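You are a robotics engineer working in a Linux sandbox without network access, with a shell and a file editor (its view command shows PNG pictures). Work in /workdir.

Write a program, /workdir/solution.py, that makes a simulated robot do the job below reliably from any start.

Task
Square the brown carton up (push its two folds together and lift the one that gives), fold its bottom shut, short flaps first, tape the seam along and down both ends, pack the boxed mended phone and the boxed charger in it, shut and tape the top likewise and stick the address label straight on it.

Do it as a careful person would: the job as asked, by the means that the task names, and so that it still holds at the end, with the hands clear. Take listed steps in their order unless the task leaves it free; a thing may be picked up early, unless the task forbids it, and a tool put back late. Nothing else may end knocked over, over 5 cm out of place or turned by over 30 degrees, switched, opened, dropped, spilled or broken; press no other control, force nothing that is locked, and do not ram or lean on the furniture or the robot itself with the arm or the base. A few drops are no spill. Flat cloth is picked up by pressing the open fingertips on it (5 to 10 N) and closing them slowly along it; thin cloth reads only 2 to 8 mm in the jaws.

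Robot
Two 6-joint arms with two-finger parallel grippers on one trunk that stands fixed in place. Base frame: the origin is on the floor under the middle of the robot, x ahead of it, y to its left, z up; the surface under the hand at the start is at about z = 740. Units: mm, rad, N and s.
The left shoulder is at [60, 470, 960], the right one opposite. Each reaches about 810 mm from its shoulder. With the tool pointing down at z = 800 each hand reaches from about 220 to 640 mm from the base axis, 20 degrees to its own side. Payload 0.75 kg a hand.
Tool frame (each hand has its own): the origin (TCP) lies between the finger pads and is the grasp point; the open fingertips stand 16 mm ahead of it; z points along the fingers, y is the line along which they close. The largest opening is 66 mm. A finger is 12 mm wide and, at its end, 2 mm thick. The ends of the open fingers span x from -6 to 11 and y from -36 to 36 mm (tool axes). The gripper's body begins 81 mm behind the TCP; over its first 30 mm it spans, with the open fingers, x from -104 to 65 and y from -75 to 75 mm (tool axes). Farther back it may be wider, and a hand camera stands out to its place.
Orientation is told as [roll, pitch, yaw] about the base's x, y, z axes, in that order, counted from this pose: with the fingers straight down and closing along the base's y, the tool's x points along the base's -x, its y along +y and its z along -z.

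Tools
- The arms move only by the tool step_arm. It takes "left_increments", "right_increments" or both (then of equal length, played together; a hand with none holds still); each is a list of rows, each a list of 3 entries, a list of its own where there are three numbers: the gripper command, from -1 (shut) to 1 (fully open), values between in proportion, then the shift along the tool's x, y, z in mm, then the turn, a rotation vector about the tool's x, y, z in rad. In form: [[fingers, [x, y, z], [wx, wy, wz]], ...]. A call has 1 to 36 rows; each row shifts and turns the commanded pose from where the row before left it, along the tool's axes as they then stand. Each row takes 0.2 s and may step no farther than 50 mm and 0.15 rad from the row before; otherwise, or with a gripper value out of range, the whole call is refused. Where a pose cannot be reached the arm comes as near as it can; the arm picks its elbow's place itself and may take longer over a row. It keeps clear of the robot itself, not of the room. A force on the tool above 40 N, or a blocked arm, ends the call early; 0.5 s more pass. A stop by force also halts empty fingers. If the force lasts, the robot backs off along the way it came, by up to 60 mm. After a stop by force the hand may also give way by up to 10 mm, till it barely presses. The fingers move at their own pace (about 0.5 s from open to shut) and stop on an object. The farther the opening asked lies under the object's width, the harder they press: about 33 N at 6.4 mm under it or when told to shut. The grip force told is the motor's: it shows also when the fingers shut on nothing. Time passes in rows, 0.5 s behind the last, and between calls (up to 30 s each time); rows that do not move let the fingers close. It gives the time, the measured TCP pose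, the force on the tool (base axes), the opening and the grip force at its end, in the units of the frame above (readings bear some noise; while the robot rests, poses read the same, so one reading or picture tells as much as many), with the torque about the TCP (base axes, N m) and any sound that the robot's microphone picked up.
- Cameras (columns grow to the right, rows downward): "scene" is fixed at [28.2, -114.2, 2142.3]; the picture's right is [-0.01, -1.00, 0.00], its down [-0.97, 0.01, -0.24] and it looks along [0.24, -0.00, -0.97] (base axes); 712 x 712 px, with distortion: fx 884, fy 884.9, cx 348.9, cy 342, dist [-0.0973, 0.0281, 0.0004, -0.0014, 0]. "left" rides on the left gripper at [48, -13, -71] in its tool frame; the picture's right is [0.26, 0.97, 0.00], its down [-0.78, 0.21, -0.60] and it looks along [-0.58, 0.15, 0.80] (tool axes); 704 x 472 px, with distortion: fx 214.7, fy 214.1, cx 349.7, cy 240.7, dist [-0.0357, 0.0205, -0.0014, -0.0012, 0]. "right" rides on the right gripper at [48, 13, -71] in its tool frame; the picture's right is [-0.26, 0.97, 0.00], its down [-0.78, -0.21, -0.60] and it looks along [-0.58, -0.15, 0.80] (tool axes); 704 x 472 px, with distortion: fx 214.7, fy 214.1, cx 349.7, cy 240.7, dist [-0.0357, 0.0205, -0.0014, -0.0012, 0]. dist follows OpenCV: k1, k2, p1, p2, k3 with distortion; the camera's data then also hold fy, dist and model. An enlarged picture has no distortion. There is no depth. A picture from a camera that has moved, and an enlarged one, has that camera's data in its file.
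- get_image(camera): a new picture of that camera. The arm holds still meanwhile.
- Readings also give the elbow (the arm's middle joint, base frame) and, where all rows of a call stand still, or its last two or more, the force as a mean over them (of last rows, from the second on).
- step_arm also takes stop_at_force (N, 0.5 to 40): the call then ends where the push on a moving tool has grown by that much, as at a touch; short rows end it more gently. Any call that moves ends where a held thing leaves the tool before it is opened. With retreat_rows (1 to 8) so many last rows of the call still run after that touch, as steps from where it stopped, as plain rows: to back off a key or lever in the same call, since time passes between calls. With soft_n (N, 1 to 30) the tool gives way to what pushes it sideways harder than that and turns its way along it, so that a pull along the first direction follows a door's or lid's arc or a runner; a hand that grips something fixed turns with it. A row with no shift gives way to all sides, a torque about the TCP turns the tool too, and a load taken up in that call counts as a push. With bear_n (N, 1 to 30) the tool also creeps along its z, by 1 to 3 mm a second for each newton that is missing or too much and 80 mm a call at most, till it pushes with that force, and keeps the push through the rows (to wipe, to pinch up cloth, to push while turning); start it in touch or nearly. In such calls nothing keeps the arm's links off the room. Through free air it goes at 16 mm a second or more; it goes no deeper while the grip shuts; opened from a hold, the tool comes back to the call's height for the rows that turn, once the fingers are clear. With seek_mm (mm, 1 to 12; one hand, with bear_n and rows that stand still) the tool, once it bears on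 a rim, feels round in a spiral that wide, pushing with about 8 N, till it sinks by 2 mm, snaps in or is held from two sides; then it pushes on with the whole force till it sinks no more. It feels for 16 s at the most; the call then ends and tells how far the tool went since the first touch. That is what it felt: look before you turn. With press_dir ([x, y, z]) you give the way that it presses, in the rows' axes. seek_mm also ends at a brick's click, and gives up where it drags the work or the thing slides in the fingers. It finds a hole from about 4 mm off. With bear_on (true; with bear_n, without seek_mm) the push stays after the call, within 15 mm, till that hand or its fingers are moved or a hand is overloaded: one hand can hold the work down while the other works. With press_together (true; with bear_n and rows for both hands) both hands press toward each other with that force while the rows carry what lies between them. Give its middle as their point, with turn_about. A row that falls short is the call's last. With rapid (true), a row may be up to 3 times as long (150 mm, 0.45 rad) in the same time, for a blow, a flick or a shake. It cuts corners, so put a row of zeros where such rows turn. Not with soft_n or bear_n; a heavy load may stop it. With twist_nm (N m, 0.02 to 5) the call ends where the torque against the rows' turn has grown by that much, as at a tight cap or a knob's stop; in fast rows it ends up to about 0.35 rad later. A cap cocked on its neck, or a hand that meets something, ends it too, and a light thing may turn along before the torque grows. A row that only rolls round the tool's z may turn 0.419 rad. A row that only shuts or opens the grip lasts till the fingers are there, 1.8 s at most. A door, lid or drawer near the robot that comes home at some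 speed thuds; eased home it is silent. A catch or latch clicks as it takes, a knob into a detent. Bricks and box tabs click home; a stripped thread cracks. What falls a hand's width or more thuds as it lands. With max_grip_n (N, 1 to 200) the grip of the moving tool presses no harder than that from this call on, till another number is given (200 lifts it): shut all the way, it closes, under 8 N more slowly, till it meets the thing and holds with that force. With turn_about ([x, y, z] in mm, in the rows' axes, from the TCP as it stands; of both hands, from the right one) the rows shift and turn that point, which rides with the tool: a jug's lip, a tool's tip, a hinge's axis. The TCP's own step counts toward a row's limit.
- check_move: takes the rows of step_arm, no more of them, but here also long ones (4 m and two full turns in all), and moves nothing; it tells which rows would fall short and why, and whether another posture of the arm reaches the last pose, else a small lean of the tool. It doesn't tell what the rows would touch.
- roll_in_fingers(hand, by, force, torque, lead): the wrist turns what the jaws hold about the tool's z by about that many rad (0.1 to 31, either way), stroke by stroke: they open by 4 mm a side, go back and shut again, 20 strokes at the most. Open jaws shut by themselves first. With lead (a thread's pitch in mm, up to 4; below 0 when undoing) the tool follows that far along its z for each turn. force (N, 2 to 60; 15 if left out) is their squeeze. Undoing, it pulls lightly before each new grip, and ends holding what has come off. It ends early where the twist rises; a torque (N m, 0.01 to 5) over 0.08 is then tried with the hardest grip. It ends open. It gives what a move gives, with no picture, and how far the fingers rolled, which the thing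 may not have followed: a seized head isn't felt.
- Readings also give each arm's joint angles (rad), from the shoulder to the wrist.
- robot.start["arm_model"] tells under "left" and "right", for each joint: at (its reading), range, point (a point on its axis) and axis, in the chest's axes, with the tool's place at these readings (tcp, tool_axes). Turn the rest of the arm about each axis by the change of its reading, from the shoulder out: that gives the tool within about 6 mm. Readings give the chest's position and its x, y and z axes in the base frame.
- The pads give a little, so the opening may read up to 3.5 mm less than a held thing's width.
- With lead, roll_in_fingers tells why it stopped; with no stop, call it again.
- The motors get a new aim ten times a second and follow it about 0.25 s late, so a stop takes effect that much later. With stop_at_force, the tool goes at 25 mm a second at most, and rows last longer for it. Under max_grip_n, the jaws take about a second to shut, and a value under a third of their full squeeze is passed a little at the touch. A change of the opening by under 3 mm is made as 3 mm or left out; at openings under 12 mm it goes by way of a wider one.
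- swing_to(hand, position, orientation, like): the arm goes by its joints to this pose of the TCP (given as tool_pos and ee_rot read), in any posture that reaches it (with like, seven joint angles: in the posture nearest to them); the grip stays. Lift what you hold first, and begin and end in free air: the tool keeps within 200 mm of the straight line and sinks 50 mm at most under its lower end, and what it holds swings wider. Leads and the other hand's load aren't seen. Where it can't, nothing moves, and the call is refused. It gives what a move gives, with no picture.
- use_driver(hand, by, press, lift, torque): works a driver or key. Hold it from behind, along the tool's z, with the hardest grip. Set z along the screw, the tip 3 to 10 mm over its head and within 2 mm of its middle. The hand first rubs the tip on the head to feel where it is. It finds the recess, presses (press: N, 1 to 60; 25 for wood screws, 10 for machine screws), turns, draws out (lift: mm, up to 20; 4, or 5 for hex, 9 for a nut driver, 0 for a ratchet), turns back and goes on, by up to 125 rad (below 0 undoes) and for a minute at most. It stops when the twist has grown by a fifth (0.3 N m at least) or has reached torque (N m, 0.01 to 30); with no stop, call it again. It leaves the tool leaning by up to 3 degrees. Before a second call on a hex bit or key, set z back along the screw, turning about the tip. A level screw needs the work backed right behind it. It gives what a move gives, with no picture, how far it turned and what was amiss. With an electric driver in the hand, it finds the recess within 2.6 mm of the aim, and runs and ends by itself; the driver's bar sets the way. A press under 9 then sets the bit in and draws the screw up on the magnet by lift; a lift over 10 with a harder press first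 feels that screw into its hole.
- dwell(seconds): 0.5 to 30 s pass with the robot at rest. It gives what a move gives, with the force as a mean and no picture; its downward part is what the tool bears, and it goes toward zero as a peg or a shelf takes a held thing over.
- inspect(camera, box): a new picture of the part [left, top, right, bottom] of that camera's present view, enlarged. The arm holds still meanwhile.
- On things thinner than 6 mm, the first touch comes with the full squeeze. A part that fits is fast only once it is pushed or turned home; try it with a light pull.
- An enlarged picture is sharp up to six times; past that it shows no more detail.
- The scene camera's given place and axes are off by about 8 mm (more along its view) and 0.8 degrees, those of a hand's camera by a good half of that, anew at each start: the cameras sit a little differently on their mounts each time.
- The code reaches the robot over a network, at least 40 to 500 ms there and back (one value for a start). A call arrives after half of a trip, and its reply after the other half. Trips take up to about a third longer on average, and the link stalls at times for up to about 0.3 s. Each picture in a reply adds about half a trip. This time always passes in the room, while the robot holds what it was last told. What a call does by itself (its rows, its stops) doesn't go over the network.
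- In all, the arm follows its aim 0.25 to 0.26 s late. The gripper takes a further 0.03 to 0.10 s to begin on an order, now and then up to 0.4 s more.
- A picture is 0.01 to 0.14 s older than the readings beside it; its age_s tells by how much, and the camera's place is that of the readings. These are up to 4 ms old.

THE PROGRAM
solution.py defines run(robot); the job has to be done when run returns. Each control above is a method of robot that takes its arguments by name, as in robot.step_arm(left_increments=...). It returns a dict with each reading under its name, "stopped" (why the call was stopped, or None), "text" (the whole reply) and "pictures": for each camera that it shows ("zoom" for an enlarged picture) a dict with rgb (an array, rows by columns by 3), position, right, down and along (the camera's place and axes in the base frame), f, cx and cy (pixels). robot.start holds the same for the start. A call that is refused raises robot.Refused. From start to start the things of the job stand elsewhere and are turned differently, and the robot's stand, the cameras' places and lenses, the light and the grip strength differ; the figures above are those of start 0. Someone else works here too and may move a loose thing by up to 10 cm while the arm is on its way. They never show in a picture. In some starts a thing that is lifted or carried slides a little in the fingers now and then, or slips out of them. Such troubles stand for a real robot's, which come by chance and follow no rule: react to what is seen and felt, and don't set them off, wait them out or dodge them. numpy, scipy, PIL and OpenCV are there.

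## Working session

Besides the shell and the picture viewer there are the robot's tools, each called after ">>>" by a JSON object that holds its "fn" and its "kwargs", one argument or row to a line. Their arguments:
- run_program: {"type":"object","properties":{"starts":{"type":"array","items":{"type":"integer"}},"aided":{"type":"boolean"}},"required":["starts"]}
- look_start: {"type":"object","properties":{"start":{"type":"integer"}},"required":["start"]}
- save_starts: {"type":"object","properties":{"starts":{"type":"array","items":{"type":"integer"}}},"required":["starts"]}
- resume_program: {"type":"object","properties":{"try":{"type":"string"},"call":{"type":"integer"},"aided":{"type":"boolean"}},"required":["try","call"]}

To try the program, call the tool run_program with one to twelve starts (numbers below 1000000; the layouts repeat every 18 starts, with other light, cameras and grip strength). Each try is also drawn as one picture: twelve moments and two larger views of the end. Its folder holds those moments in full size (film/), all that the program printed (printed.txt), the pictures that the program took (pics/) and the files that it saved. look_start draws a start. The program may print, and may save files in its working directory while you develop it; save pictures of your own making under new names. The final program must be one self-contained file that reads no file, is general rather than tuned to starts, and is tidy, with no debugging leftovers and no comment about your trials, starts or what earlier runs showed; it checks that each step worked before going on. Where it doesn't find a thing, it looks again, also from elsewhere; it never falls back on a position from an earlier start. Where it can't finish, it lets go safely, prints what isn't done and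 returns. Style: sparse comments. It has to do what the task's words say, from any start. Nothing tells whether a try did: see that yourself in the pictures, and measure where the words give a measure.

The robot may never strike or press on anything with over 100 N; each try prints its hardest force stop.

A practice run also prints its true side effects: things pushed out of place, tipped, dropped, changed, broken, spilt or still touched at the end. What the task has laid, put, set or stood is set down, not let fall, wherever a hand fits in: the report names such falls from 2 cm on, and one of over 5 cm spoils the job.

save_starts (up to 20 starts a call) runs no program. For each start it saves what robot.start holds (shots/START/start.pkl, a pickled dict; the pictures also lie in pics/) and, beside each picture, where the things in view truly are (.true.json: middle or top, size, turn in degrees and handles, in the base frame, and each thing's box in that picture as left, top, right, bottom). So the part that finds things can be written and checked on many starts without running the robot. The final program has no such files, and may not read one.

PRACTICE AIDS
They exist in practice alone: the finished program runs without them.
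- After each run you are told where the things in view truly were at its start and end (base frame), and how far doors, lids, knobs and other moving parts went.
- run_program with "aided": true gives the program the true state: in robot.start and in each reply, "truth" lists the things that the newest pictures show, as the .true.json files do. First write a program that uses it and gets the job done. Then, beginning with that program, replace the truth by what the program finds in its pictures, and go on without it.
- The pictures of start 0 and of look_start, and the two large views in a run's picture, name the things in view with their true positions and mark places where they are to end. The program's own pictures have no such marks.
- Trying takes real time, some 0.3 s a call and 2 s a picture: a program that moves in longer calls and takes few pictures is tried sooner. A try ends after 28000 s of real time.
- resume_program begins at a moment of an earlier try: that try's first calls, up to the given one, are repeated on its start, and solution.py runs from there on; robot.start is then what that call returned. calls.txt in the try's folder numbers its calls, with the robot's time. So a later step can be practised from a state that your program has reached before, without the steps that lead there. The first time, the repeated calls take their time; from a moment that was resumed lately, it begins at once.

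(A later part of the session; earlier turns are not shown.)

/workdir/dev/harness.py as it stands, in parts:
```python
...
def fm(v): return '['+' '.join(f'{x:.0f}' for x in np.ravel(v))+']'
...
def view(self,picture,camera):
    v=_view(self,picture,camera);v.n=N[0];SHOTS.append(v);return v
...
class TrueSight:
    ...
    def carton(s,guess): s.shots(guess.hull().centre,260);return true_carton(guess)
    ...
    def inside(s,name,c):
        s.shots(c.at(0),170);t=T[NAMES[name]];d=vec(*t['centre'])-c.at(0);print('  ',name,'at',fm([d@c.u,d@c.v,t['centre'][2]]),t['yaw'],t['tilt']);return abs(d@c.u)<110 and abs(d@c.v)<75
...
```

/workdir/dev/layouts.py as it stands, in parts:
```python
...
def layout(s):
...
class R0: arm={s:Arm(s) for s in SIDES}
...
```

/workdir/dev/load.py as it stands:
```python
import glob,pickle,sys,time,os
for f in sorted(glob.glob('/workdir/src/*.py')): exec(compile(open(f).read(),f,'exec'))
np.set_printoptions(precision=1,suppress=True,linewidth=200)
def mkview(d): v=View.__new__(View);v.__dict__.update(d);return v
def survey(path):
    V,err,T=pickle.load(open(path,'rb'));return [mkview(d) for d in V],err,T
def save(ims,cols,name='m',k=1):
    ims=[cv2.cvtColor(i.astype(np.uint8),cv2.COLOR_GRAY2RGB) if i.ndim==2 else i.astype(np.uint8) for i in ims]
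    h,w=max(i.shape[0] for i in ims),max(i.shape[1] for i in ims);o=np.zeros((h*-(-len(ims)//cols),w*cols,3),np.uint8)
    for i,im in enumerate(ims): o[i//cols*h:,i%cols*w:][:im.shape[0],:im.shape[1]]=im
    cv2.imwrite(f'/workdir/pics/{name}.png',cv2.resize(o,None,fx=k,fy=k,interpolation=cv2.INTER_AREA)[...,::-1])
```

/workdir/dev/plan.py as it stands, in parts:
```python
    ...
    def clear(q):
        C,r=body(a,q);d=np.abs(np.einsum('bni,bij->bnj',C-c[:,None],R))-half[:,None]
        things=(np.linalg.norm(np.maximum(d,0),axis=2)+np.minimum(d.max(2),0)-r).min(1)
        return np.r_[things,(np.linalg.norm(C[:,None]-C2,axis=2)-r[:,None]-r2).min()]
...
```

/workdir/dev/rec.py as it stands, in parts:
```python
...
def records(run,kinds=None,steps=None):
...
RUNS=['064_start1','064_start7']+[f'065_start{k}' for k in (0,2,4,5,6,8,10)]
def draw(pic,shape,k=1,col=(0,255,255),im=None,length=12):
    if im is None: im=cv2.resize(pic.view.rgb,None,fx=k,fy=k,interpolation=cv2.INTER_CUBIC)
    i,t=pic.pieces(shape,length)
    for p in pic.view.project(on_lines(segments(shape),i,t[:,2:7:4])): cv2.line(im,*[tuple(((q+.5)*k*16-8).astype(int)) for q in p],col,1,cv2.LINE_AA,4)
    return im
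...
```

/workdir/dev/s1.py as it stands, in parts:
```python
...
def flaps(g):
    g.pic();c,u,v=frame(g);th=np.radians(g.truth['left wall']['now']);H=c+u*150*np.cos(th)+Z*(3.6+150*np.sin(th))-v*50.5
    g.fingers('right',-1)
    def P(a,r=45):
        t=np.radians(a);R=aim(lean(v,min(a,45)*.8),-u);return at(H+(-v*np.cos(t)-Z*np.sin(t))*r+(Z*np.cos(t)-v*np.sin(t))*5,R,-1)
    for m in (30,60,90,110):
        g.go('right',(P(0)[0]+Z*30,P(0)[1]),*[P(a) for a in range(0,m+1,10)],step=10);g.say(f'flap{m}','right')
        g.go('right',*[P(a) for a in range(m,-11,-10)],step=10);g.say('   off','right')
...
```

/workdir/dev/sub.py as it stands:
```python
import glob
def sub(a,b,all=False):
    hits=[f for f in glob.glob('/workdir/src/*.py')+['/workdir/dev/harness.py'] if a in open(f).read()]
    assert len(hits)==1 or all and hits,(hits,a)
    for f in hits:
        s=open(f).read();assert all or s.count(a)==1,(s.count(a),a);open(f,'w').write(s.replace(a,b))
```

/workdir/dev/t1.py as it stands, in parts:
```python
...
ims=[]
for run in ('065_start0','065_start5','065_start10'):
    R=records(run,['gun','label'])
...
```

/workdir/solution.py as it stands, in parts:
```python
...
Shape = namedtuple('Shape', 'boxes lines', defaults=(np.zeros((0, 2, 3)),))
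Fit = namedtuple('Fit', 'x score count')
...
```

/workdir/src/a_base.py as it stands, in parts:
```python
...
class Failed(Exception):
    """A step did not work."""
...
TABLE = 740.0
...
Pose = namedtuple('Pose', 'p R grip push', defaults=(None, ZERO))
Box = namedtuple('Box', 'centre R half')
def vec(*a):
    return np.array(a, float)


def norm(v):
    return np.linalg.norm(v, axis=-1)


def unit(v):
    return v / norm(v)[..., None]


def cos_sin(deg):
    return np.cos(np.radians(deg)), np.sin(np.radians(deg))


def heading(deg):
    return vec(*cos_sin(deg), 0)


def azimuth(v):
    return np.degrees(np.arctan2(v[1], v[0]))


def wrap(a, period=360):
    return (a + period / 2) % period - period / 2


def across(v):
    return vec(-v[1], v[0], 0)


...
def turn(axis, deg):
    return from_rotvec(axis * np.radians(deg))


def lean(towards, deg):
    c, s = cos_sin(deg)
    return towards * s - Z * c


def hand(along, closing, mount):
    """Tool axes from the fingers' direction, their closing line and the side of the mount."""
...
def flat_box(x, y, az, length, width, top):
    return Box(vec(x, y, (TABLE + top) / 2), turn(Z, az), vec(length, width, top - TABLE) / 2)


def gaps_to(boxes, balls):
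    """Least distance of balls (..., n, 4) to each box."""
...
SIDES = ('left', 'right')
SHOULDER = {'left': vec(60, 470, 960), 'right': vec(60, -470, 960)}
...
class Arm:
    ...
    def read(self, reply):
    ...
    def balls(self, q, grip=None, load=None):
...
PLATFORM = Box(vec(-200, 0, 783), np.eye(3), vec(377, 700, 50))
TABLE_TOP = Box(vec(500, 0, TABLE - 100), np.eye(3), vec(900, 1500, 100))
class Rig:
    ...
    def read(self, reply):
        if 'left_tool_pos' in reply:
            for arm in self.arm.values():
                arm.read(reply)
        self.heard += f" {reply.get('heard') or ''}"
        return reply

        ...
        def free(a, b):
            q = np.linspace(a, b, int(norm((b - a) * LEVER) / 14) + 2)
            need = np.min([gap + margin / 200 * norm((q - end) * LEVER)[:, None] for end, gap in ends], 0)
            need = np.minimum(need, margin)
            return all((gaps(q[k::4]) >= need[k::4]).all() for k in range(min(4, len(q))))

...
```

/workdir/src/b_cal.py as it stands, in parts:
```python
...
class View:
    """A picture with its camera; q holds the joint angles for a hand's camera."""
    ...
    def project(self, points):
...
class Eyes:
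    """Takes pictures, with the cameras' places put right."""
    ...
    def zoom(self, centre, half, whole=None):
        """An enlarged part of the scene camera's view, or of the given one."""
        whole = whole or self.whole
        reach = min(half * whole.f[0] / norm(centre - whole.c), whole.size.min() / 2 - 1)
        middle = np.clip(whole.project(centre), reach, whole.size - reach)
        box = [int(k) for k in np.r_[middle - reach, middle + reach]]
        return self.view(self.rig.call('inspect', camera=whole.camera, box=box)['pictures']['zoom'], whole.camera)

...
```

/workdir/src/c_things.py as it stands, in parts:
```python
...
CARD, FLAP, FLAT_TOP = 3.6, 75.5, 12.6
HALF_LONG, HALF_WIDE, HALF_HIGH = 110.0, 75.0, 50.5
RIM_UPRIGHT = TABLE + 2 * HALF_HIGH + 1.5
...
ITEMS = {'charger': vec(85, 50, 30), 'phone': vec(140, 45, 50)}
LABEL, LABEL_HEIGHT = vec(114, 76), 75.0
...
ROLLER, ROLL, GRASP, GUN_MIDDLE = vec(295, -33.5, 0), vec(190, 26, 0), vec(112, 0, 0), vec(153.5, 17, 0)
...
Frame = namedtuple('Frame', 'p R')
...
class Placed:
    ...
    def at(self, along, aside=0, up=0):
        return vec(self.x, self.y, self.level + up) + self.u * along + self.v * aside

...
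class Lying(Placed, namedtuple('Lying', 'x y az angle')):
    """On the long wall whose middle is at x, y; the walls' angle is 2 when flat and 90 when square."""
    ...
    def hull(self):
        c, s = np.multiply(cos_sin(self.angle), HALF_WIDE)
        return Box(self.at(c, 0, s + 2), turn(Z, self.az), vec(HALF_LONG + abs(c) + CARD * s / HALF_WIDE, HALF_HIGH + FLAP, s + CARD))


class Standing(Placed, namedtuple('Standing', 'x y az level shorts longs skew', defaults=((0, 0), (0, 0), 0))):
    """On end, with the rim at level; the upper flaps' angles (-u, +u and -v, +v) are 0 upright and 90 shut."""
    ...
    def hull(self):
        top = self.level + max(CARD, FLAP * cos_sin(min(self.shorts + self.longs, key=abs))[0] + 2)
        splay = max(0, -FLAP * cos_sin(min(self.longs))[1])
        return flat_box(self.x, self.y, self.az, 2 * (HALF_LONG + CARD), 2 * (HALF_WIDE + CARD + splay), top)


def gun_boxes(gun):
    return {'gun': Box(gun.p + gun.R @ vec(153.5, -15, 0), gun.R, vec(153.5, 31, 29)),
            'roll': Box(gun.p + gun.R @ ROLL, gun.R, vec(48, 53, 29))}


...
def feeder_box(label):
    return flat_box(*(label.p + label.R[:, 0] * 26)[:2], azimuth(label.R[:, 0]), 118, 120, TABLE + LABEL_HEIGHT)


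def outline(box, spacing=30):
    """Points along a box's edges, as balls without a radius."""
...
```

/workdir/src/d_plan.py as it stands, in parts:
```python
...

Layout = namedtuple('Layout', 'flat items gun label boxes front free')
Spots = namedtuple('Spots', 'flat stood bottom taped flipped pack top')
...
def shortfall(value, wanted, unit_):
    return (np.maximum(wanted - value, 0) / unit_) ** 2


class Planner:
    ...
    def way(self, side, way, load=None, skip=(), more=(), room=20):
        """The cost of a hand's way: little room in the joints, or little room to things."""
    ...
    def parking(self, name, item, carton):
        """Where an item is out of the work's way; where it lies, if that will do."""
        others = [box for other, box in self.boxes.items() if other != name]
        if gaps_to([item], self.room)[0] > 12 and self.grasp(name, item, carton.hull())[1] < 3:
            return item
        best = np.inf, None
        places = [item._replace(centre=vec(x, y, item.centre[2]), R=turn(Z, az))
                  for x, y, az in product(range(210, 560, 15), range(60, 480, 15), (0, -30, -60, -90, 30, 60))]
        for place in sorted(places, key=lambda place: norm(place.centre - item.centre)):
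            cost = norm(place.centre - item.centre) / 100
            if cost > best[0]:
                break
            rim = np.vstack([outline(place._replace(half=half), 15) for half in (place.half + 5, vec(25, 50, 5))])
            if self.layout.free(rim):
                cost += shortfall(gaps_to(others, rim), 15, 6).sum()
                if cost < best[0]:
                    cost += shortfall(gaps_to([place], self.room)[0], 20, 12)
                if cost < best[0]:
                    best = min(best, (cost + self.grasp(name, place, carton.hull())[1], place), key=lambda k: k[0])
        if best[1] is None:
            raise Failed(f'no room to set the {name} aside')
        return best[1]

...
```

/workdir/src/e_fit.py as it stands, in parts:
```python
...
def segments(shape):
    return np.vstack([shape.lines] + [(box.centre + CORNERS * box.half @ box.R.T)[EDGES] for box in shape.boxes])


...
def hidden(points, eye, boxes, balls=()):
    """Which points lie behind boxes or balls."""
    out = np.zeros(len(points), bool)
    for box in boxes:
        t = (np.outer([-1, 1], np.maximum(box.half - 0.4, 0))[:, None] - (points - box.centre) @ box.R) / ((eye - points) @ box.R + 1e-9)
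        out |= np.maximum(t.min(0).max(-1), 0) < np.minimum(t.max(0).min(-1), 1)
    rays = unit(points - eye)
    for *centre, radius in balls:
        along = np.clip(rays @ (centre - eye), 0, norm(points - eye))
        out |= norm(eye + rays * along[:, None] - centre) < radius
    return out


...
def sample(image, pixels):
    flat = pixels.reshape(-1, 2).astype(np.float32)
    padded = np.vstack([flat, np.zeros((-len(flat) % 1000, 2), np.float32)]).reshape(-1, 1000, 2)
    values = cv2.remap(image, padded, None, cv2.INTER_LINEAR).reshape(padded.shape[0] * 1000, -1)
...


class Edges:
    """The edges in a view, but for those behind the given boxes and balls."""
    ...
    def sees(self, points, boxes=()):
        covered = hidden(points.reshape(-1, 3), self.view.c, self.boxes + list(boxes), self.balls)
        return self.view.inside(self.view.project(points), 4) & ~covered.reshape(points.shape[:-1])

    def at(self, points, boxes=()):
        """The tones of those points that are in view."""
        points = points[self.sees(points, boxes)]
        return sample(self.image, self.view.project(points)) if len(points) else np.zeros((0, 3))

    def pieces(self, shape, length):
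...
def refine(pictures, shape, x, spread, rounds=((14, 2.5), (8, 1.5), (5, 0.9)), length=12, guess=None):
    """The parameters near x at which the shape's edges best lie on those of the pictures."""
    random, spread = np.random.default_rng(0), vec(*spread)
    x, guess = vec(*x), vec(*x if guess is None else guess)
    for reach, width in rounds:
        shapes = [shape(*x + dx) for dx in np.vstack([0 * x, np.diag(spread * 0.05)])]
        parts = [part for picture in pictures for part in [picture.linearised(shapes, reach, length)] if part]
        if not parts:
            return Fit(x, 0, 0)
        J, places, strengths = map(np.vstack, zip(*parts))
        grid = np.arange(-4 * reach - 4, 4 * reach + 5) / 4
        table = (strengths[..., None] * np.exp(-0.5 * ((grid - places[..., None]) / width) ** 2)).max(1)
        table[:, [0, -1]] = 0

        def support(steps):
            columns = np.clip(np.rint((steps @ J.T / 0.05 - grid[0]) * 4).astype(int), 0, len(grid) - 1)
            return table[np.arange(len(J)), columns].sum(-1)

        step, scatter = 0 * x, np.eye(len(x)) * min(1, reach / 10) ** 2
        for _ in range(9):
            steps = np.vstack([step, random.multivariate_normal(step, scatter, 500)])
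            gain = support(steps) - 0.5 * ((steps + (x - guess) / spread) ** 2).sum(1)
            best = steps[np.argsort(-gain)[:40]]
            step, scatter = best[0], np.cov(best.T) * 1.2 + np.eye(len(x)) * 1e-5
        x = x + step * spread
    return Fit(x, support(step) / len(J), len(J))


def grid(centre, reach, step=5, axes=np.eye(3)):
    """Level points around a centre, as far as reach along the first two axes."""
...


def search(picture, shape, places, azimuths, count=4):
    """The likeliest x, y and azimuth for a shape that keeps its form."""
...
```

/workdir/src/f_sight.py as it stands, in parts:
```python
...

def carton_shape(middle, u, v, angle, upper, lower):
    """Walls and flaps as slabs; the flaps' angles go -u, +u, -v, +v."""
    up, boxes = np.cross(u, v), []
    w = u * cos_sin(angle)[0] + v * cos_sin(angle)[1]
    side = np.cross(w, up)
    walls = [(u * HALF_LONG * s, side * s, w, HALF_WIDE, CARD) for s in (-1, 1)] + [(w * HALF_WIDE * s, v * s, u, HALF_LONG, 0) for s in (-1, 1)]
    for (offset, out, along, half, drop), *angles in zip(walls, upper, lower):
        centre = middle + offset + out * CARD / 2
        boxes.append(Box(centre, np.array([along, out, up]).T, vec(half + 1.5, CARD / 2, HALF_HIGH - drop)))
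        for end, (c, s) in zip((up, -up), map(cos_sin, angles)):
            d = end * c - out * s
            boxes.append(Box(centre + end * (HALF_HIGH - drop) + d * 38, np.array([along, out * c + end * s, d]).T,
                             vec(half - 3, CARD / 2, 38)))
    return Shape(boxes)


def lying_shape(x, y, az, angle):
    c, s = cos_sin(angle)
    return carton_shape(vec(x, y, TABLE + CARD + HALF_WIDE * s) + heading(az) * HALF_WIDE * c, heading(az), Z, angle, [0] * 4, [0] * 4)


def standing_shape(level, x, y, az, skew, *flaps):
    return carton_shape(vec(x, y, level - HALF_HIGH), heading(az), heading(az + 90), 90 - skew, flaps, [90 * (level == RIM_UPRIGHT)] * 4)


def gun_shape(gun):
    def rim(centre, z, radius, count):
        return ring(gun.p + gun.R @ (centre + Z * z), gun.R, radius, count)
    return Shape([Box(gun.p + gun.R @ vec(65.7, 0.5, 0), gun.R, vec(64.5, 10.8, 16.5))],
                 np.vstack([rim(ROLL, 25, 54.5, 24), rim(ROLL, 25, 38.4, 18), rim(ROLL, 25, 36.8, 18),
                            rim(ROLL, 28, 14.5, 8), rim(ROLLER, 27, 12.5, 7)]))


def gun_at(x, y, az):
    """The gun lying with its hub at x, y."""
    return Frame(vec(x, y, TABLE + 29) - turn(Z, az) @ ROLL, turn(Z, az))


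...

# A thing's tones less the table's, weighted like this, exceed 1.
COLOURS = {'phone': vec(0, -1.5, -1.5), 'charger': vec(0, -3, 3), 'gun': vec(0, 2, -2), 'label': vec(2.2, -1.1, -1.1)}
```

```bash
cd /workdir && python3 - <<'E'
s=open('src/f_sight.py').read()
s=s[:s.index("# A thing's tones less")]+'''# x holds a thing's x, y and azimuth and what else gives its shape; make turns these into the thing.
Model = namedtuple('Model', 'name make shape x spread level size')


def carton_model(carton):
    if isinstance(carton, Lying):
        return Model('carton', Lying, lying_shape, carton, (6, 6, 2, 4), carton.hull().centre[2], 270)

    def make(x, y, az, skew, *flaps):
        return Standing(x, y, az, carton.level, flaps[:2], flaps[2:], skew)
    return Model('carton', make, standing_shape, (*carton[:3], carton.skew, *carton.shorts, *carton.longs),
                 (6, 6, 2, 2, 6, 6, 6, 6), carton.level, 220)


def item_model(name, half, place):
    def make(x, y, az):
        return Box(vec(x, y, TABLE + half[2]), turn(Z, az), half)
    return Model(name, make, lambda box: Shape([box]), place, (5, 5, 3), TABLE + 2 * half[2], 120)


def gun_model(place):
    def make(x, y, az):
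        return Frame(vec(x, y, TABLE + 29) - turn(Z, az) @ ROLL, turn(Z, az))
    return Model('gun', make, gun_shape, place, (5, 5, 2), TABLE + 54, 220)


def label_model(place, height, shape):
    return Model('label', lambda x, y, az: Frame(vec(x, y, height), turn(Z, az)), shape, place, (5, 5, 2), height, 140)


def feeder_model(place):
    return label_model(place, TABLE + LABEL_HEIGHT, lambda label: Shape([feeder_box(label)], label_lines(label)))


def leaflet_model(place):
    def make(x, y, az):
        return Frame(vec(x, y, TABLE), turn(Z, az) @ turn(Y, 36))
    return Model('leaflet', make, leaflet_shape, place, (6, 6, 2), TABLE + 60, 300)


def placing(p, R):
    return (*p[:2], azimuth(R[:, 0]))


def fitted(model, pictures, x=None, **options):
    return refine(pictures, lambda *x: model.shape(model.make(*x)), model.x if x is None else x, model.spread, **options)


# A thing's tones less the table's, weighted like this, exceed 1.
COLOURS = {'phone': vec(0, -1.5, -1.5), 'charger': vec(0, -3, 3), 'gun': vec(0, 2, -2), 'label': vec(2.2, -1.1, -1.1)}
OWN_BOXES = {'gun': ('gun', 'roll'), 'label': ('feeder',)}
SURE, LIKELY = 0.58, 0.4


class Sight:
    """Finds things in pictures, and sees how the work has come out."""

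    def __init__(self, rig):
        self.rig, self.eyes = rig, Eyes(rig)
        self.table, self.last = {}, None

    def edges(self, view, *names):
        """A view's edges, with the arms and all but the named things in the way."""
        skip = [box for name in names for box in OWN_BOXES.get(name, [name])]
        return Edges(view, [box for name, box in dict(self.rig.boxes, carton=self.rig.hull).items() if name not in skip],
                     np.vstack([arm.balls(arm.q) for arm in self.rig.arm.values()]))

    def close_up(self, model, x, whole=None):
        points = segments(model.shape(model.make(*x))).reshape(-1, 3)
        return self.edges(self.eyes.zoom((points.min(0) + points.max(0)) / 2, model.size, whole), model.name)

    def glance(self, camera, *names):
        picture = self.edges(self.eyes.picture(camera), *names)
        points = grid(vec(410, -130, TABLE), (110, 280), 10)
        if picture.sees(points).sum() > 100 or camera not in self.table:
            self.table[camera] = np.median(picture.at(points[picture.sees(points)]), 0)
        return picture

    def glances(self, model):
        """The scene camera's view, and then a hand's from above one place after another."""
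        yield self.glance('scene', model.name)
        for x, y in [model.x[:2]] + [(400, y) for y in (250, 20, -230, -480)]:
            side, point = SIDES[int(y < 0)], vec(np.clip(x, 300, 600), y, TABLE)
            out = heading(azimuth(point - SHOULDER[side]))
            along = lean(out, np.interp(norm(point - SHOULDER[side]), (450, 750), (5, 35)))
            with suppress(Failed):
                self.rig.park(SIDES[side == 'left'])
                self.rig.enter(side, [Pose(point - along * 270, hand(along, across(out), out), 1.0)])
                yield self.glance(side, model.name)

    def coloured(self, name, picture, points):
        return ((picture.at(points) - self.table[picture.view.camera]) @ COLOURS[name] > 1) & picture.sees(points)

    def patches(self, model, picture, reach):
        """Sets of places within reach where the thing may be: where its colour is, if it has one."""
        points = grid(vec(*model.x[:2], model.level), reach)
        if model.name not in COLOURS:
            return [points.reshape(-1, 3)]
        share = cv2.blur(self.coloured(model.name, picture, points).astype(float), (5, 5))
        _, labels, stats, _ = cv2.connectedComponentsWithStats((share > 0.5).astype(np.uint8))
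        return [points[labels == k] for k in 1 + np.argsort(-stats[1:, 4])[:6] if stats[k, 4] > 12]

    def find(self, models, reach, turns):
        """The thing as one of its models has it: where it is expected, or else wherever it is seen."""
        fit = fitted(models[0], [self.close_up(models[0], models[0].x)])
        if fit.score > SURE:
            return models[0].make(*fit.x)
        for picture in self.glances(models[0]):
            found = []
            for model in models:
                def shape(*x):
                    return model.shape(model.make(*x, *model.x[3:]))
                starts = [x for places in self.patches(model, picture, reach) for x in search(picture, shape, places, model.x[2] + turns)]
                found += [(fitted(model, [picture], (*x, *model.x[3:])), model) for x in [model.x[:3]] + starts]
            found = sorted(found, key=lambda k: -k[0].score)[:3]
            near = self.close_up(found[0][1], found[0][0].x, picture.view)
            fit, model = max([(fitted(model, [near], fit.x), model) for fit, model in found], key=lambda k: k[0].score)
            if fit.score > LIKELY:
                return model.make(*fit.x)
        raise Failed(f'the {model.name} was not found')

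    def survey(self):
        rig = self.rig
        self.eyes.calibrate()
        self.glance('scene')
        leaflet = self.find([leaflet_model((650, -200, 0))], (180, 220), np.arange(-12, 13, 2))
        rig.boxes['leaflet'] = Box(leaflet.p + leaflet.R @ vec(20, 0, 164), leaflet.R, vec(24, 212, 166))
        label = self.label(Frame(vec(550, 150, TABLE), np.eye(3)))
        rig.boxes['feeder'] = feeder_box(label)
        fixed = dict(rig.boxes)
        items = {name: self.item(name, Box(vec(400, 150, TABLE), np.eye(3), size / 2)) for name, size in ITEMS.items()}
        gun = self.gun(Frame(vec(250, -500, TABLE), np.eye(3)))
        rig.boxes.update(items, **gun_boxes(gun))
        flat = self.last = self.find([carton_model(Lying(400, -120, -90, 2))], (160, 160), np.arange(-39, 40, 3))
        rig.park()
        return Layout(flat, items, gun, label, fixed, *self.bare_table(items))

    def bare_table(self, items):
        """The table's front edge, and the points where it is not seen to be bare."""
        picture, points = self.glance('scene'), grid(vec(400, 100, TABLE), (300, 500))
        tone = picture.at(points) - self.table['scene']
        taken = ~picture.sees(points) | (tone[..., 0] < -0.25) & (tone[..., 1] + tone[..., 2] < -0.25) | (tone[..., 0] < -0.8)
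        taken &= ~hidden(points, picture.view.c, [box._replace(half=box.half + 5) for box in items.values()])
        taken = cv2.morphologyEx(taken.astype(np.uint8), cv2.MORPH_OPEN, np.ones((3, 3))) > 0
        clutter = points[::3, ::3][taken[::3, ::3]]
        return np.median(points[taken.argmin(0), 0, 0]), np.c_[clutter, np.zeros(len(clutter))]

    def item(self, name, guess):
        length, width, height = ITEMS[name] / 2
        halves = sorted([vec(length, width, height), vec(length, height, width)], key=lambda half: norm(half - guess.half))
        return self.find([item_model(name, half, placing(*guess[:2])) for half in halves], (350, 600), np.arange(0, 180, 6))

    def gun(self, guess):
        return self.find([gun_model(placing(guess.p + guess.R @ ROLL, guess.R))], (350, 450), np.arange(0, 360, 3))

    def label(self, guess):
        return self.find([feeder_model(placing(*guess))], (200, 300), np.arange(-45, 46, 5))
'''
s=s.replace('''def lying_shape(x, y, az, angle):
    c, s = cos_sin(angle)
    return carton_shape(vec(x, y, TABLE + CARD + HALF_WIDE * s) + heading(az) * HALF_WIDE * c, heading(az), Z, angle, [0] * 4, [0] * 4)
''','''def lying_shape(carton):
    c, s = np.multiply(cos_sin(carton.angle), HALF_WIDE)
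    return Shape(carton_boxes(carton.at(c, 0, CARD + s), carton.u, Z, carton.angle, [0] * 4, [0] * 4))
''')
a,b=s.index('def standing_shape'),s.index('def gun_shape')
s=s[:a]+'''def standing_shape(carton):
    return Shape(carton_boxes(carton.at(0, 0, -HALF_HIGH), carton.u, carton.v, 90 - carton.skew, carton.shorts + carton.longs,
                              [90 * (carton.level == RIM_UPRIGHT)] * 4))


'''+s[b:]
s=s.replace('def carton_shape','def carton_boxes').replace('    return Shape(boxes)\n','    return boxes\n')
a,b=s.index('def gun_at'),s.index('# x holds')
s=s[:a]+'''def rectangle(centre, along, across_):
    corners = centre + vec((1, 1), (1, -1), (-1, -1), (-1, 1), (1, 1)) @ [along, across_]
    return np.stack([corners[:-1], corners[1:]], 1)


def label_lines(label):
    return rectangle(label.p, *(label.R[:, :2] * LABEL / 2).T)


def leaflet_shape(leaflet):
    return Shape([], rectangle(leaflet.p + leaflet.R[:, 2] * 164, leaflet.R[:, 1] * 210, leaflet.R[:, 2] * 164))


'''+s[b:]
open('src/f_sight.py','w').write(s)
import sys;sys.path.insert(0,'dev')
from sub import sub
sub('''    def at(self, points, boxes=()):
        """The tones of those points that are in view."""
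        points = points[self.sees(points, boxes)]
        return sample(self.image, self.view.project(points)) if len(points) else np.zeros((0, 3))
''','''    def at(self, points):
        return sample(self.image, self.view.project(points))
''')
sub('''        covered = hidden(points.reshape(-1, 3), self.view.c, self.boxes + list(boxes), self.balls)
        return self.view.inside(self.view.project(points), 4) & ~covered.reshape(points.shape[:-1])
''','''        return self.view.inside(self.view.project(points), 4) & ~hidden(points, self.view.c, self.boxes + list(boxes), self.balls)
''')
sub('''    out = np.zeros(len(points), bool)
    for box in boxes:
        t = (np.outer([-1, 1], np.maximum(box.half - 0.4, 0))[:, None] - (points - box.centre) @ box.R) / ((eye - points) @ box.R + 1e-9)
        out |= np.maximum(t.min(0).max(-1), 0) < np.minimum(t.max(0).min(-1), 1)
    rays = unit(points - eye)
    for *centre, radius in balls:
        along = np.clip(rays @ (centre - eye), 0, norm(points - eye))
        out |= norm(eye + rays * along[:, None] - centre) < radius
''','''    out = np.zeros(points.shape[:-1], bool)
    for box in boxes:
        t = np.array([side * (box.half - 0.4) - (points - box.centre) @ box.R for side in (-1, 1)]) / ((eye - points) @ box.R + 1e-9)
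        out |= np.maximum(t.min(0).max(-1), 0) < np.minimum(t.max(0).min(-1), 1)
    rays, far = unit(points - eye), norm(points - eye)
    for *centre, radius in balls:
        along = rays @ (centre - eye)
        out |= norm(centre - eye) ** 2 - along ** 2 + (along - np.clip(along, 0, far)) ** 2 < radius ** 2
''')
sub('''    return Fit(x, support(step) / len(J), len(J))''','''    return Fit(x, support(step) / (len(J) + 6), len(J))''')
sub('''        whole = whole or self.whole
''','''        whole = whole if whole and whole.camera in SIDES else self.whole
''')
sub("label boxes front free'","label boxes front clutter'")
sub('''            rim = np.vstack([outline(place._replace(half=half), 15) for half in (place.half + 5, vec(25, 50, 5))])
            if self.layout.free(rim):
                cost += shortfall(gaps_to(others, rim), 15, 6).sum()
''','''            needs = [place._replace(half=half) for half in (place.half + 5, vec(25, 50, place.half[2]))]
            if gaps_to(needs, self.layout.clutter).min() > 2:
                cost += shortfall(gaps_to(others, np.vstack([outline(box, 15) for box in needs])), 15, 6).sum()
''')
E
cat > dev/off2.py <<'E'
from rec import *
def crop(v,centre,half,n=712):
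    reach=min(half*v.f[0]/norm(centre-v.c),v.size.min()/2-1);m=np.clip(v.project(centre),reach,v.size-reach);d=unit(np.r_[(m-v.middle)/v.f,1])
    w=View.__new__(View);w.__dict__.update(v.__dict__);k=n/2/reach;w.f=v.f*k;w.middle=(v.middle-m)*k+n/2;w.size=vec(n,n)
    w.rgb=cv2.warpAffine(v.rgb,np.array([[k,0,n/2-m[0]*k],[0,k,n/2-m[1]*k]]),(n,n),flags=cv2.INTER_CUBIC);return w
class FakeEyes:
    def __init__(s,views): s.views=views;s.n=0
    def calibrate(s): pass
    def picture(s,camera):
        c=[v for v in s.views if v.camera==camera]
        return min(c,key=lambda v:v.f[0]) if camera=='scene' else c[-1]
    def zoom(s,centre,half,whole=None):
        s.n+=1;c=[v for v in s.views if v.camera=='scene' and v.inside(v.project(centre+vec((1,1,0),(1,-1,0),(-1,1,0),(-1,-1,0))*half*.55)).all()]
        v=max(c,key=lambda v:v.f[0]) if c else s.picture('scene');return crop(v,centre,half)
class FakeRig:
    def __init__(s,arm): s.arm,s.boxes,s.hull=arm,{'platform':PLATFORM},TABLE_TOP
    def park(s,*a): pass
    def enter(s,*a): print('  [elsewhere]',end='');raise Failed()
def sight(r):
    s=Sight.__new__(Sight);s.rig=FakeRig(r['arm']);s.eyes=FakeEyes(r['views']);s.table={};s.last=None;return s
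SC=[]
_f=fitted
def fitted(m,p,x=None,**o):
    f=_f(m,p,x,**o);SC.append((m,p,f));return f
E
cat > dev/t2.py <<'E'
from off2 import *
ims=[]
import off2
_find=Sight.find
def find(s,models,*a):
    SC.clear();t=time.time()
    try: return _find(s,models,*a)
    finally: print(f' {models[0].name[:3]} {max(f.score for _,_,f in SC[-3:]):.2f}/{sorted(f.score for _,_,f in SC[:-3] or SC)[-1]:.2f} {time.time()-t:.0f}s',end='')
Sight.find=find
for run in RUNS:
    r=records(run,['survey'])[0];s=sight(r);print(run[4:],end='')
    try: L=s.survey()
    except Failed as e: print(e);continue
    T=r['result'];print('\n     ',fm(vec(*L.flat)-T.flat),*[fm([*(L.items[k].centre-T.items[k].centre)[:2],wrap(azimuth(L.items[k].R[:,0])-azimuth(T.items[k].R[:,0]),180)]) for k in ITEMS],fm(L.gun.p-T.gun.p),fm(L.label.p-T.label.p),fm(L.boxes['leaflet'].centre-T.boxes['leaflet'].centre),L.front-T.front)
    p=Edges(s.eyes.picture('scene'));b=L.boxes['leaflet'];im=draw(p,leaflet_shape(Frame(b.centre-b.R@vec(20,0,164),b.R)))
    for q in p.view.project(L.clutter[:,:3]): cv2.circle(im,tuple(q.astype(int)),1,(255,0,0))
    ims.append(im[:560])
save(ims,3,k=.8)
E
cd dev; python3 t2.py
```

```text
start1Traceback (most recent call last):
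  File "/workdir/dev/t2.py", line 12, in <module>
    try: L=s.survey()
           ~~~~~~~~^^
  File "/workdir/src/f_sight.py", line 177, in survey
    leaflet = self.find([leaflet_model((650, -200, 0))], (180, 220), np.arange(-12, 13, 2))
  File "/workdir/dev/t2.py", line 8, in find
    finally: print(f' {models[0].name[:3]} {max(f.score for _,_,f in SC[-3:]):.2f}/{sorted(f.score for _,_,f in SC[:-3] or SC)[-1]:.2f} {time.time()-t:.0f}s',end='')
                                            ~~~^^^^^^^^^^^^^^^^^^^^^^^^^^^^^^
ValueError: max() iterable argument is empty
```

```bash
cd /workdir/dev && sed -i "1s/.*/exec(open('rec.py').read())/" off2.py && sed -i "1s/.*/exec(open('off2.py').read())/; /^import off2/d" t2.py && python3 t2.py
```

```text
start1 lea 0.45/0.56 1s lab 0.50/0.65 1s cha 0.55/0.59 1s pho 0.59/0.75 2s gun 0.74/0.74 2s car 0.67/0.88 2s
      [0 -0 -0 1] [1 0 0] [-285 -82 -15] [-0 1 0] [1 2 0] [-39 4 0] -4.0
start7 lea 0.47/0.58 1s lab 0.54/0.69 1s cha 0.46/0.74 1s pho 0.61/0.83 2s gun 0.73/0.76 2s car 0.86/0.88 2s
      [1 2 0 1] [-0 5 1] [-1 3 1] [5 3 0] [1 3 0] [10 2 0] -4.0
start0 lea 0.60/0.68 1s lab 0.48/0.63 1s cha 0.48/0.65 0s pho 0.59/0.73 1s gun 0.74/0.74 2s car 0.85/0.86 2s
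      [8 0 -0 2] [8 1 0] [7 1 0] [9 0 0] [8 2 0] [12 2 0] 6.0
start2 lea 0.42/0.58 1s  [elsewhere]  [elsewhere]  [elsewhere]  [elsewhere]  [elsewhere] lab 0.39/0.66 1sthe label was not found
start4 lea 0.52/0.57 1s lab 0.42/0.65 1s cha 0.55/0.77 0s pho 0.48/0.81 1s gun 0.56/0.76 1s car 0.82/0.82 2s
      [3 3 0 -0] [2 3 0] [2 3 0] [4 4 0] [1 4 0] [5 -6 0] 1.0
start5 lea 0.49/0.59 1s lab 0.47/0.72 1s cha 0.71/0.77 0s pho 0.46/0.76 2s gun 0.71/0.72 2s car 0.70/0.87 2s
      [3 -1 -0 0] [4 -0 -0] [4 -1 -0] [1 2 0] [4 -3 0] [6 -4 0] 1.0
start6 lea 0.53/0.64 1s lab 0.54/0.78 1s cha 0.59/0.77 1s pho 0.63/0.85 2s gun 0.54/0.71 2s car 0.68/0.84 2s
      [-3 -0 0 0] [-1 -1 -0] [-2 -1 -0] [-6 2 0] [-3 -3 0] [-2 -6 0] -4.0
start8 lea 0.55/0.65 1s lab 0.40/0.61 1s cha 0.66/0.58 0s  [elsewhere]  [elsewhere]  [elsewhere]  [elsewhere]  [elsewhere] pho 0.37/0.54 1sthe phone was not found
start10 lea 0.68/0.74 1s lab 0.51/0.60 1s cha 0.56/0.66 0s pho 0.48/0.77 1s gun 0.61/0.74 1s car 0.44/0.46 2s
      [38 150 3 -3] [6 -1 -0] [6 -1 -1] [1 2 0] [6 0 0] [6 -10 0] 36.0
```

View /workdir/pics/m.png

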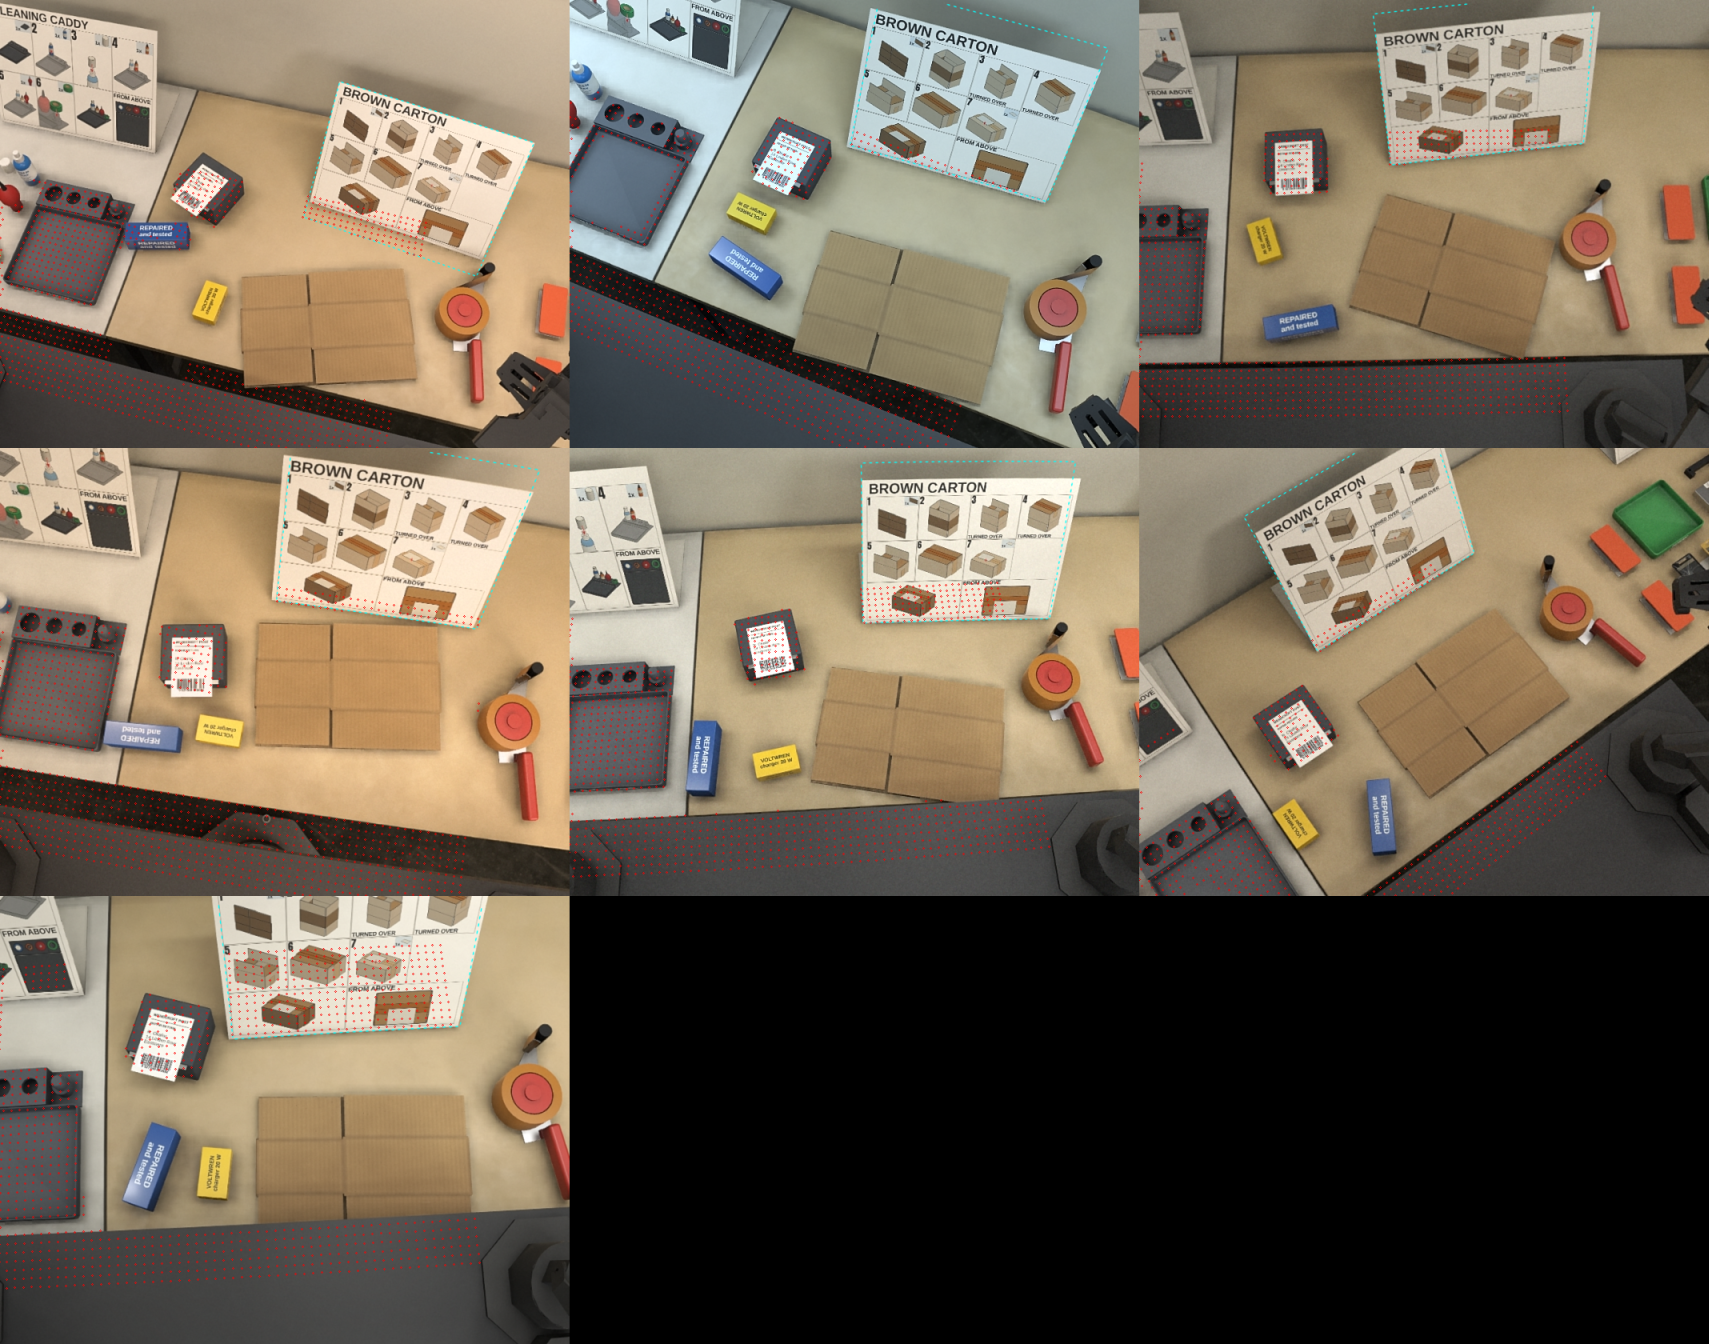

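```bash
cd /workdir && python3 - <<'E'
import sys;sys.path.insert(0,'dev')
from sub import sub
sub("x spread level size'","x spread level'")
sub("carton.hull().centre[2], 270)","carton.hull().centre[2])")
sub("carton.level, 220)","carton.level)")
sub("TABLE + 2 * half[2], 120)","TABLE + 2 * half[2])")
sub("TABLE + 54, 220)","TABLE + 54)")
sub("height, 140)","height)")
sub("TABLE + 60, 300)","TABLE + 60)")
sub("/ 2, model.size, whole)","/ 2, 250, whole)")
sub('''        offsets = np.arange(-reach - 2, reach + 3)
''','''        offsets = np.arange(-16, 17)
''')
sub('''        strength = (here > before) * (here >= after) * here ** 2 / (here ** 2 + FAINT ** 2)
''','''        faint = FAINT ** 2 + (NOISE_K * np.percentile(slope, 30, axis=1, keepdims=True)) ** 2
        strength = (here > before) * (here >= after) * (abs(offsets[2:-2]) <= reach) * here ** 2 / (here ** 2 + faint)
''')
sub("FAINT = 0.012\n","FAINT, NOISE_K = 0.012, 3\n")
E
cd dev; cat > t3.py <<'E'
exec(open('off2.py').read())
exec(open('layouts.py').read().split("class R0")[0].split('\n',1)[1])
A=np.array([[*L.flat[:3],*L.label.p[:2],azimuth(L.label.R[:,0]),*L.boxes['leaflet'].centre[:2],*L.items['phone'].centre[:2],*L.items['charger'].centre[:2]] for L in map(layout,range(18))]);print(A.min(0),A.max(0),sep='\n')
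def shape(x,y,az,lean_,h,w,m):
    R=turn(Z,az)@turn(Y,lean_);p=vec(x,y,TABLE)
    return Shape([],rectangle(p+R[:,2]*h,R[:,1]*w,R[:,2]*h))
for run in RUNS[:8]:
    r=records(run,['survey'])[0];b=r['result'].boxes['leaflet'];p=b.centre-b.R@vec(20,0,164);x=[*p[:2],azimuth(b.R[:,0]),34,150,210,0]
    P=[Edges(v) for v in r['views'] if v.camera=='scene'][-1:]+[Edges(v,[],r['arm'][v.camera].balls(v.q,1.0)) for v in r['views'] if v.camera!='scene']
    f=refine(P,shape,x,(6,6,2,4,8,3,1),rounds=((14,3),(14,2.5),(8,1.5),(5,.9)));print(f.x-[*x[:3],0,0,0,0],round(f.score,2),f.count)
E
python3 t3.py
```

```text
[ 277.  -244.  -112.   426.    39.   -32.   635.6 -345.7  230.    17.   272.   -39. ]
[512.   47.  -73.  615.  274.   28.  889.6 -90.  498.  276.  496.  303. ]
[  3.4  -3.    0.5  28.5 153.  211.1   0.2] 0.74 485
[  5.9   5.    0.6  27.8 153.2 211.4  -0.1] 0.6 621
[ 11.9  -0.4   0.3  28.5 153.3 211.8   0.2] 0.73 601
[  1.1   1.3   0.5  28.8 153.1 210.8  -0. ] 0.66 569
[  5.2   2.8   0.1  29.1 152.3 211.4   1.2] 0.68 638
[ -2.   -1.5  -0.6  29.8 154.4 210.4   0.5] 0.79 628
[ -1.7  -4.1  -0.2  29.3 152.1 211.4   0.3] 0.77 494
[ -4.5  -0.6   0.1  31.  150.  210.3   0.5] 0.89 554
```

```bash
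cd /workdir && python3 - <<'E'
import sys;sys.path.insert(0,'dev')
from sub import sub
sub("turn(Z, az) @ turn(Y, 36))\n","turn(Z, az) @ turn(Y, 29))\n")
sub("rectangle(leaflet.p + leaflet.R[:, 2] * 164, leaflet.R[:, 1] * 210, leaflet.R[:, 2] * 164))","rectangle(leaflet.p + leaflet.R[:, 2] * 152.5, leaflet.R[:, 1] * 211, leaflet.R[:, 2] * 152.5))")
sub("leaflet.R @ vec(20, 0, 164), leaflet.R, vec(24, 212, 166))","leaflet.R @ vec(22, 0, 153), leaflet.R, vec(24, 212, 154))")
sub("Lying(400, -120, -90, 2))], (160, 160)","Lying(400, -100, -90, 2))], (190, 220)")
sub("np.arange(-45, 46, 5))","np.arange(-50, 51, 5))")
E
cd dev; sed -i 's/vec(20,0,164)/vec(22,0,153)/' t2.py; python3 t2.py
```

```text
start1 lea 0.80/0.92 1s lab 0.41/0.61 1s cha 0.61/0.57 1s pho 0.59/0.66 3s gun 0.71/0.69 2s car 0.76/0.86 2s
      [0 -0 -0 1] [1 0 0] [-285 -69 -15] [-0 0 0] [1 2 0] [-15 1 2] -4.0
start7 lea 0.87/0.93 1s lab 0.48/0.65 1s cha 0.64/0.72 1s pho 0.69/0.81 2s gun 0.66/0.73 2s car 0.82/0.87 2s
      [1 3 0 1] [-0 4 0] [0 3 0] [5 3 0] [-1 5 0] [-14 5 2] -4.0
start0 lea 0.65/0.89 1s lab 0.45/0.57 1s cha 0.62/0.61 0s pho 0.48/0.61 1s gun 0.72/0.68 2s car 0.77/0.82 3s
      [8 0 -0 2] [8 1 1] [7 0 0] [9 0 0] [8 2 0] [-6 -1 2] 6.0
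start2 lea 0.69/0.90 1s  [elsewhere]  [elsewhere]  [elsewhere]  [elsewhere]  [elsewhere] lab 0.36/0.62 1sthe label was not found
start4 lea 0.77/0.91 1s lab 0.41/0.59 1s cha 0.70/0.72 1s pho 0.61/0.78 1s gun 0.54/0.64 1s car 0.76/0.78 2s
      [3 3 0 0] [3 3 0] [2 3 0] [4 4 0] [1 4 0] [-14 3 2] 1.0
start5 lea 0.87/0.91 1s lab 0.53/0.64 1s cha 0.53/0.72 1s pho 0.63/0.71 2s gun 0.67/0.64 2s car 0.61/0.83 2s
      [3 -1 -0 0] [4 -1 -0] [5 -1 -0] [0 2 0] [3 -2 0] [-13 -4 2] 1.0
start6 lea 0.79/0.92 1s lab 0.60/0.72 1s cha 0.77/0.76 1s pho 0.72/0.81 2s gun 0.52/0.64 2s car 0.74/0.79 3s
      [-3 -0 0 0] [-1 -1 -0] [-2 -0 -0] [-6 2 0] [-3 -2 0] [-21 -4 2] -4.0
start8 lea 0.82/0.55 1s  [elsewhere]  [elsewhere]  [elsewhere]  [elsewhere]  [elsewhere] lab 0.40/0.53 1sthe label was not found
start10 lea 0.70/0.86 1s lab 0.42/0.57 1s cha 0.55/0.64 0s pho 0.66/0.74 1s gun 0.57/0.67 1s car 0.51/0.46 3s
      [39 263 3 -4] [5 -1 -0] [6 -0 -0] [3 -5 0] [6 -0 0] [-13 -4 2] 36.0
```

```bash
cd /workdir/dev; cat > t3.py <<'E'
exec(open('off2.py').read())
def shape(x,y,az,off,l,w,h,ll,lw):
    R=turn(Z,az);p=vec(x,y,815)
    return Shape([flat_box(*(p+R[:,0]*off)[:2],az,l,w,TABLE+h)],rectangle(p,R[:,0]*ll/2,R[:,1]*lw/2))
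ims=[]
for run in RUNS[:8]:
    r=records(run,['label'])[0];x=[*placing(*r['result']),26,118,120,74,114,76];P=[Edges(crop(r['views'][0],r['result'].p,200))]
    f=refine(P,shape,x,(6,6,2,3,3,3,1,1,1),rounds=((14,3),(14,2.5),(8,1.5),(5,.9)));print(f.x[3:],round(f.score,2),f.count,round(fitted(feeder_model(f.x[:3]),P).score,2))
    ims.append(draw(P[0],shape(*f.x))[150:520,190:520])
r=records('065_start10',['survey'])[0];s=sight(r);p=s.edges(s.eyes.picture('scene'));m=carton_model(r['result'].flat);f=fitted(m,[p]);print(m.x,f)
ims=ims[:3]+[draw(p,m.shape(m.make(*f.x)))[150:520,250:650]]
save(ims,4)
E
python3 t3.py
```

```text
[ 26.9 114.7 117.8  73.9 115.3  76.8] 0.66 112 0.35
[ 26.3 116.2 118.7  73.  115.   76.5] 0.67 110 0.37
[ 31.7 125.9 119.2  73.6 113.4  76.8] 0.59 115 0.31
[ 27.6 112.7 119.8  73.8 115.1  76.7] 0.7 92 0.41
[ 27.8 125.2 118.6  74.  114.3  76.6] 0.68 113 0.39
[ 30.9 116.9 119.5  74.3 113.5  76.6] 0.68 95 0.45
[ 24.9 118.1 119.6  74.  114.8  76.4] 0.74 110 0.55
[ 29.8 107.4 117.9  72.8 114.1  76.2] 0.74 107 0.36
Lying(x=277.0, y=-137.0, az=-93.0, angle=2) Fit(x=array([ 282.1, -138.1,  -93. ,    1.8]), score=np.float64(0.8045509830930351), count=125)
```

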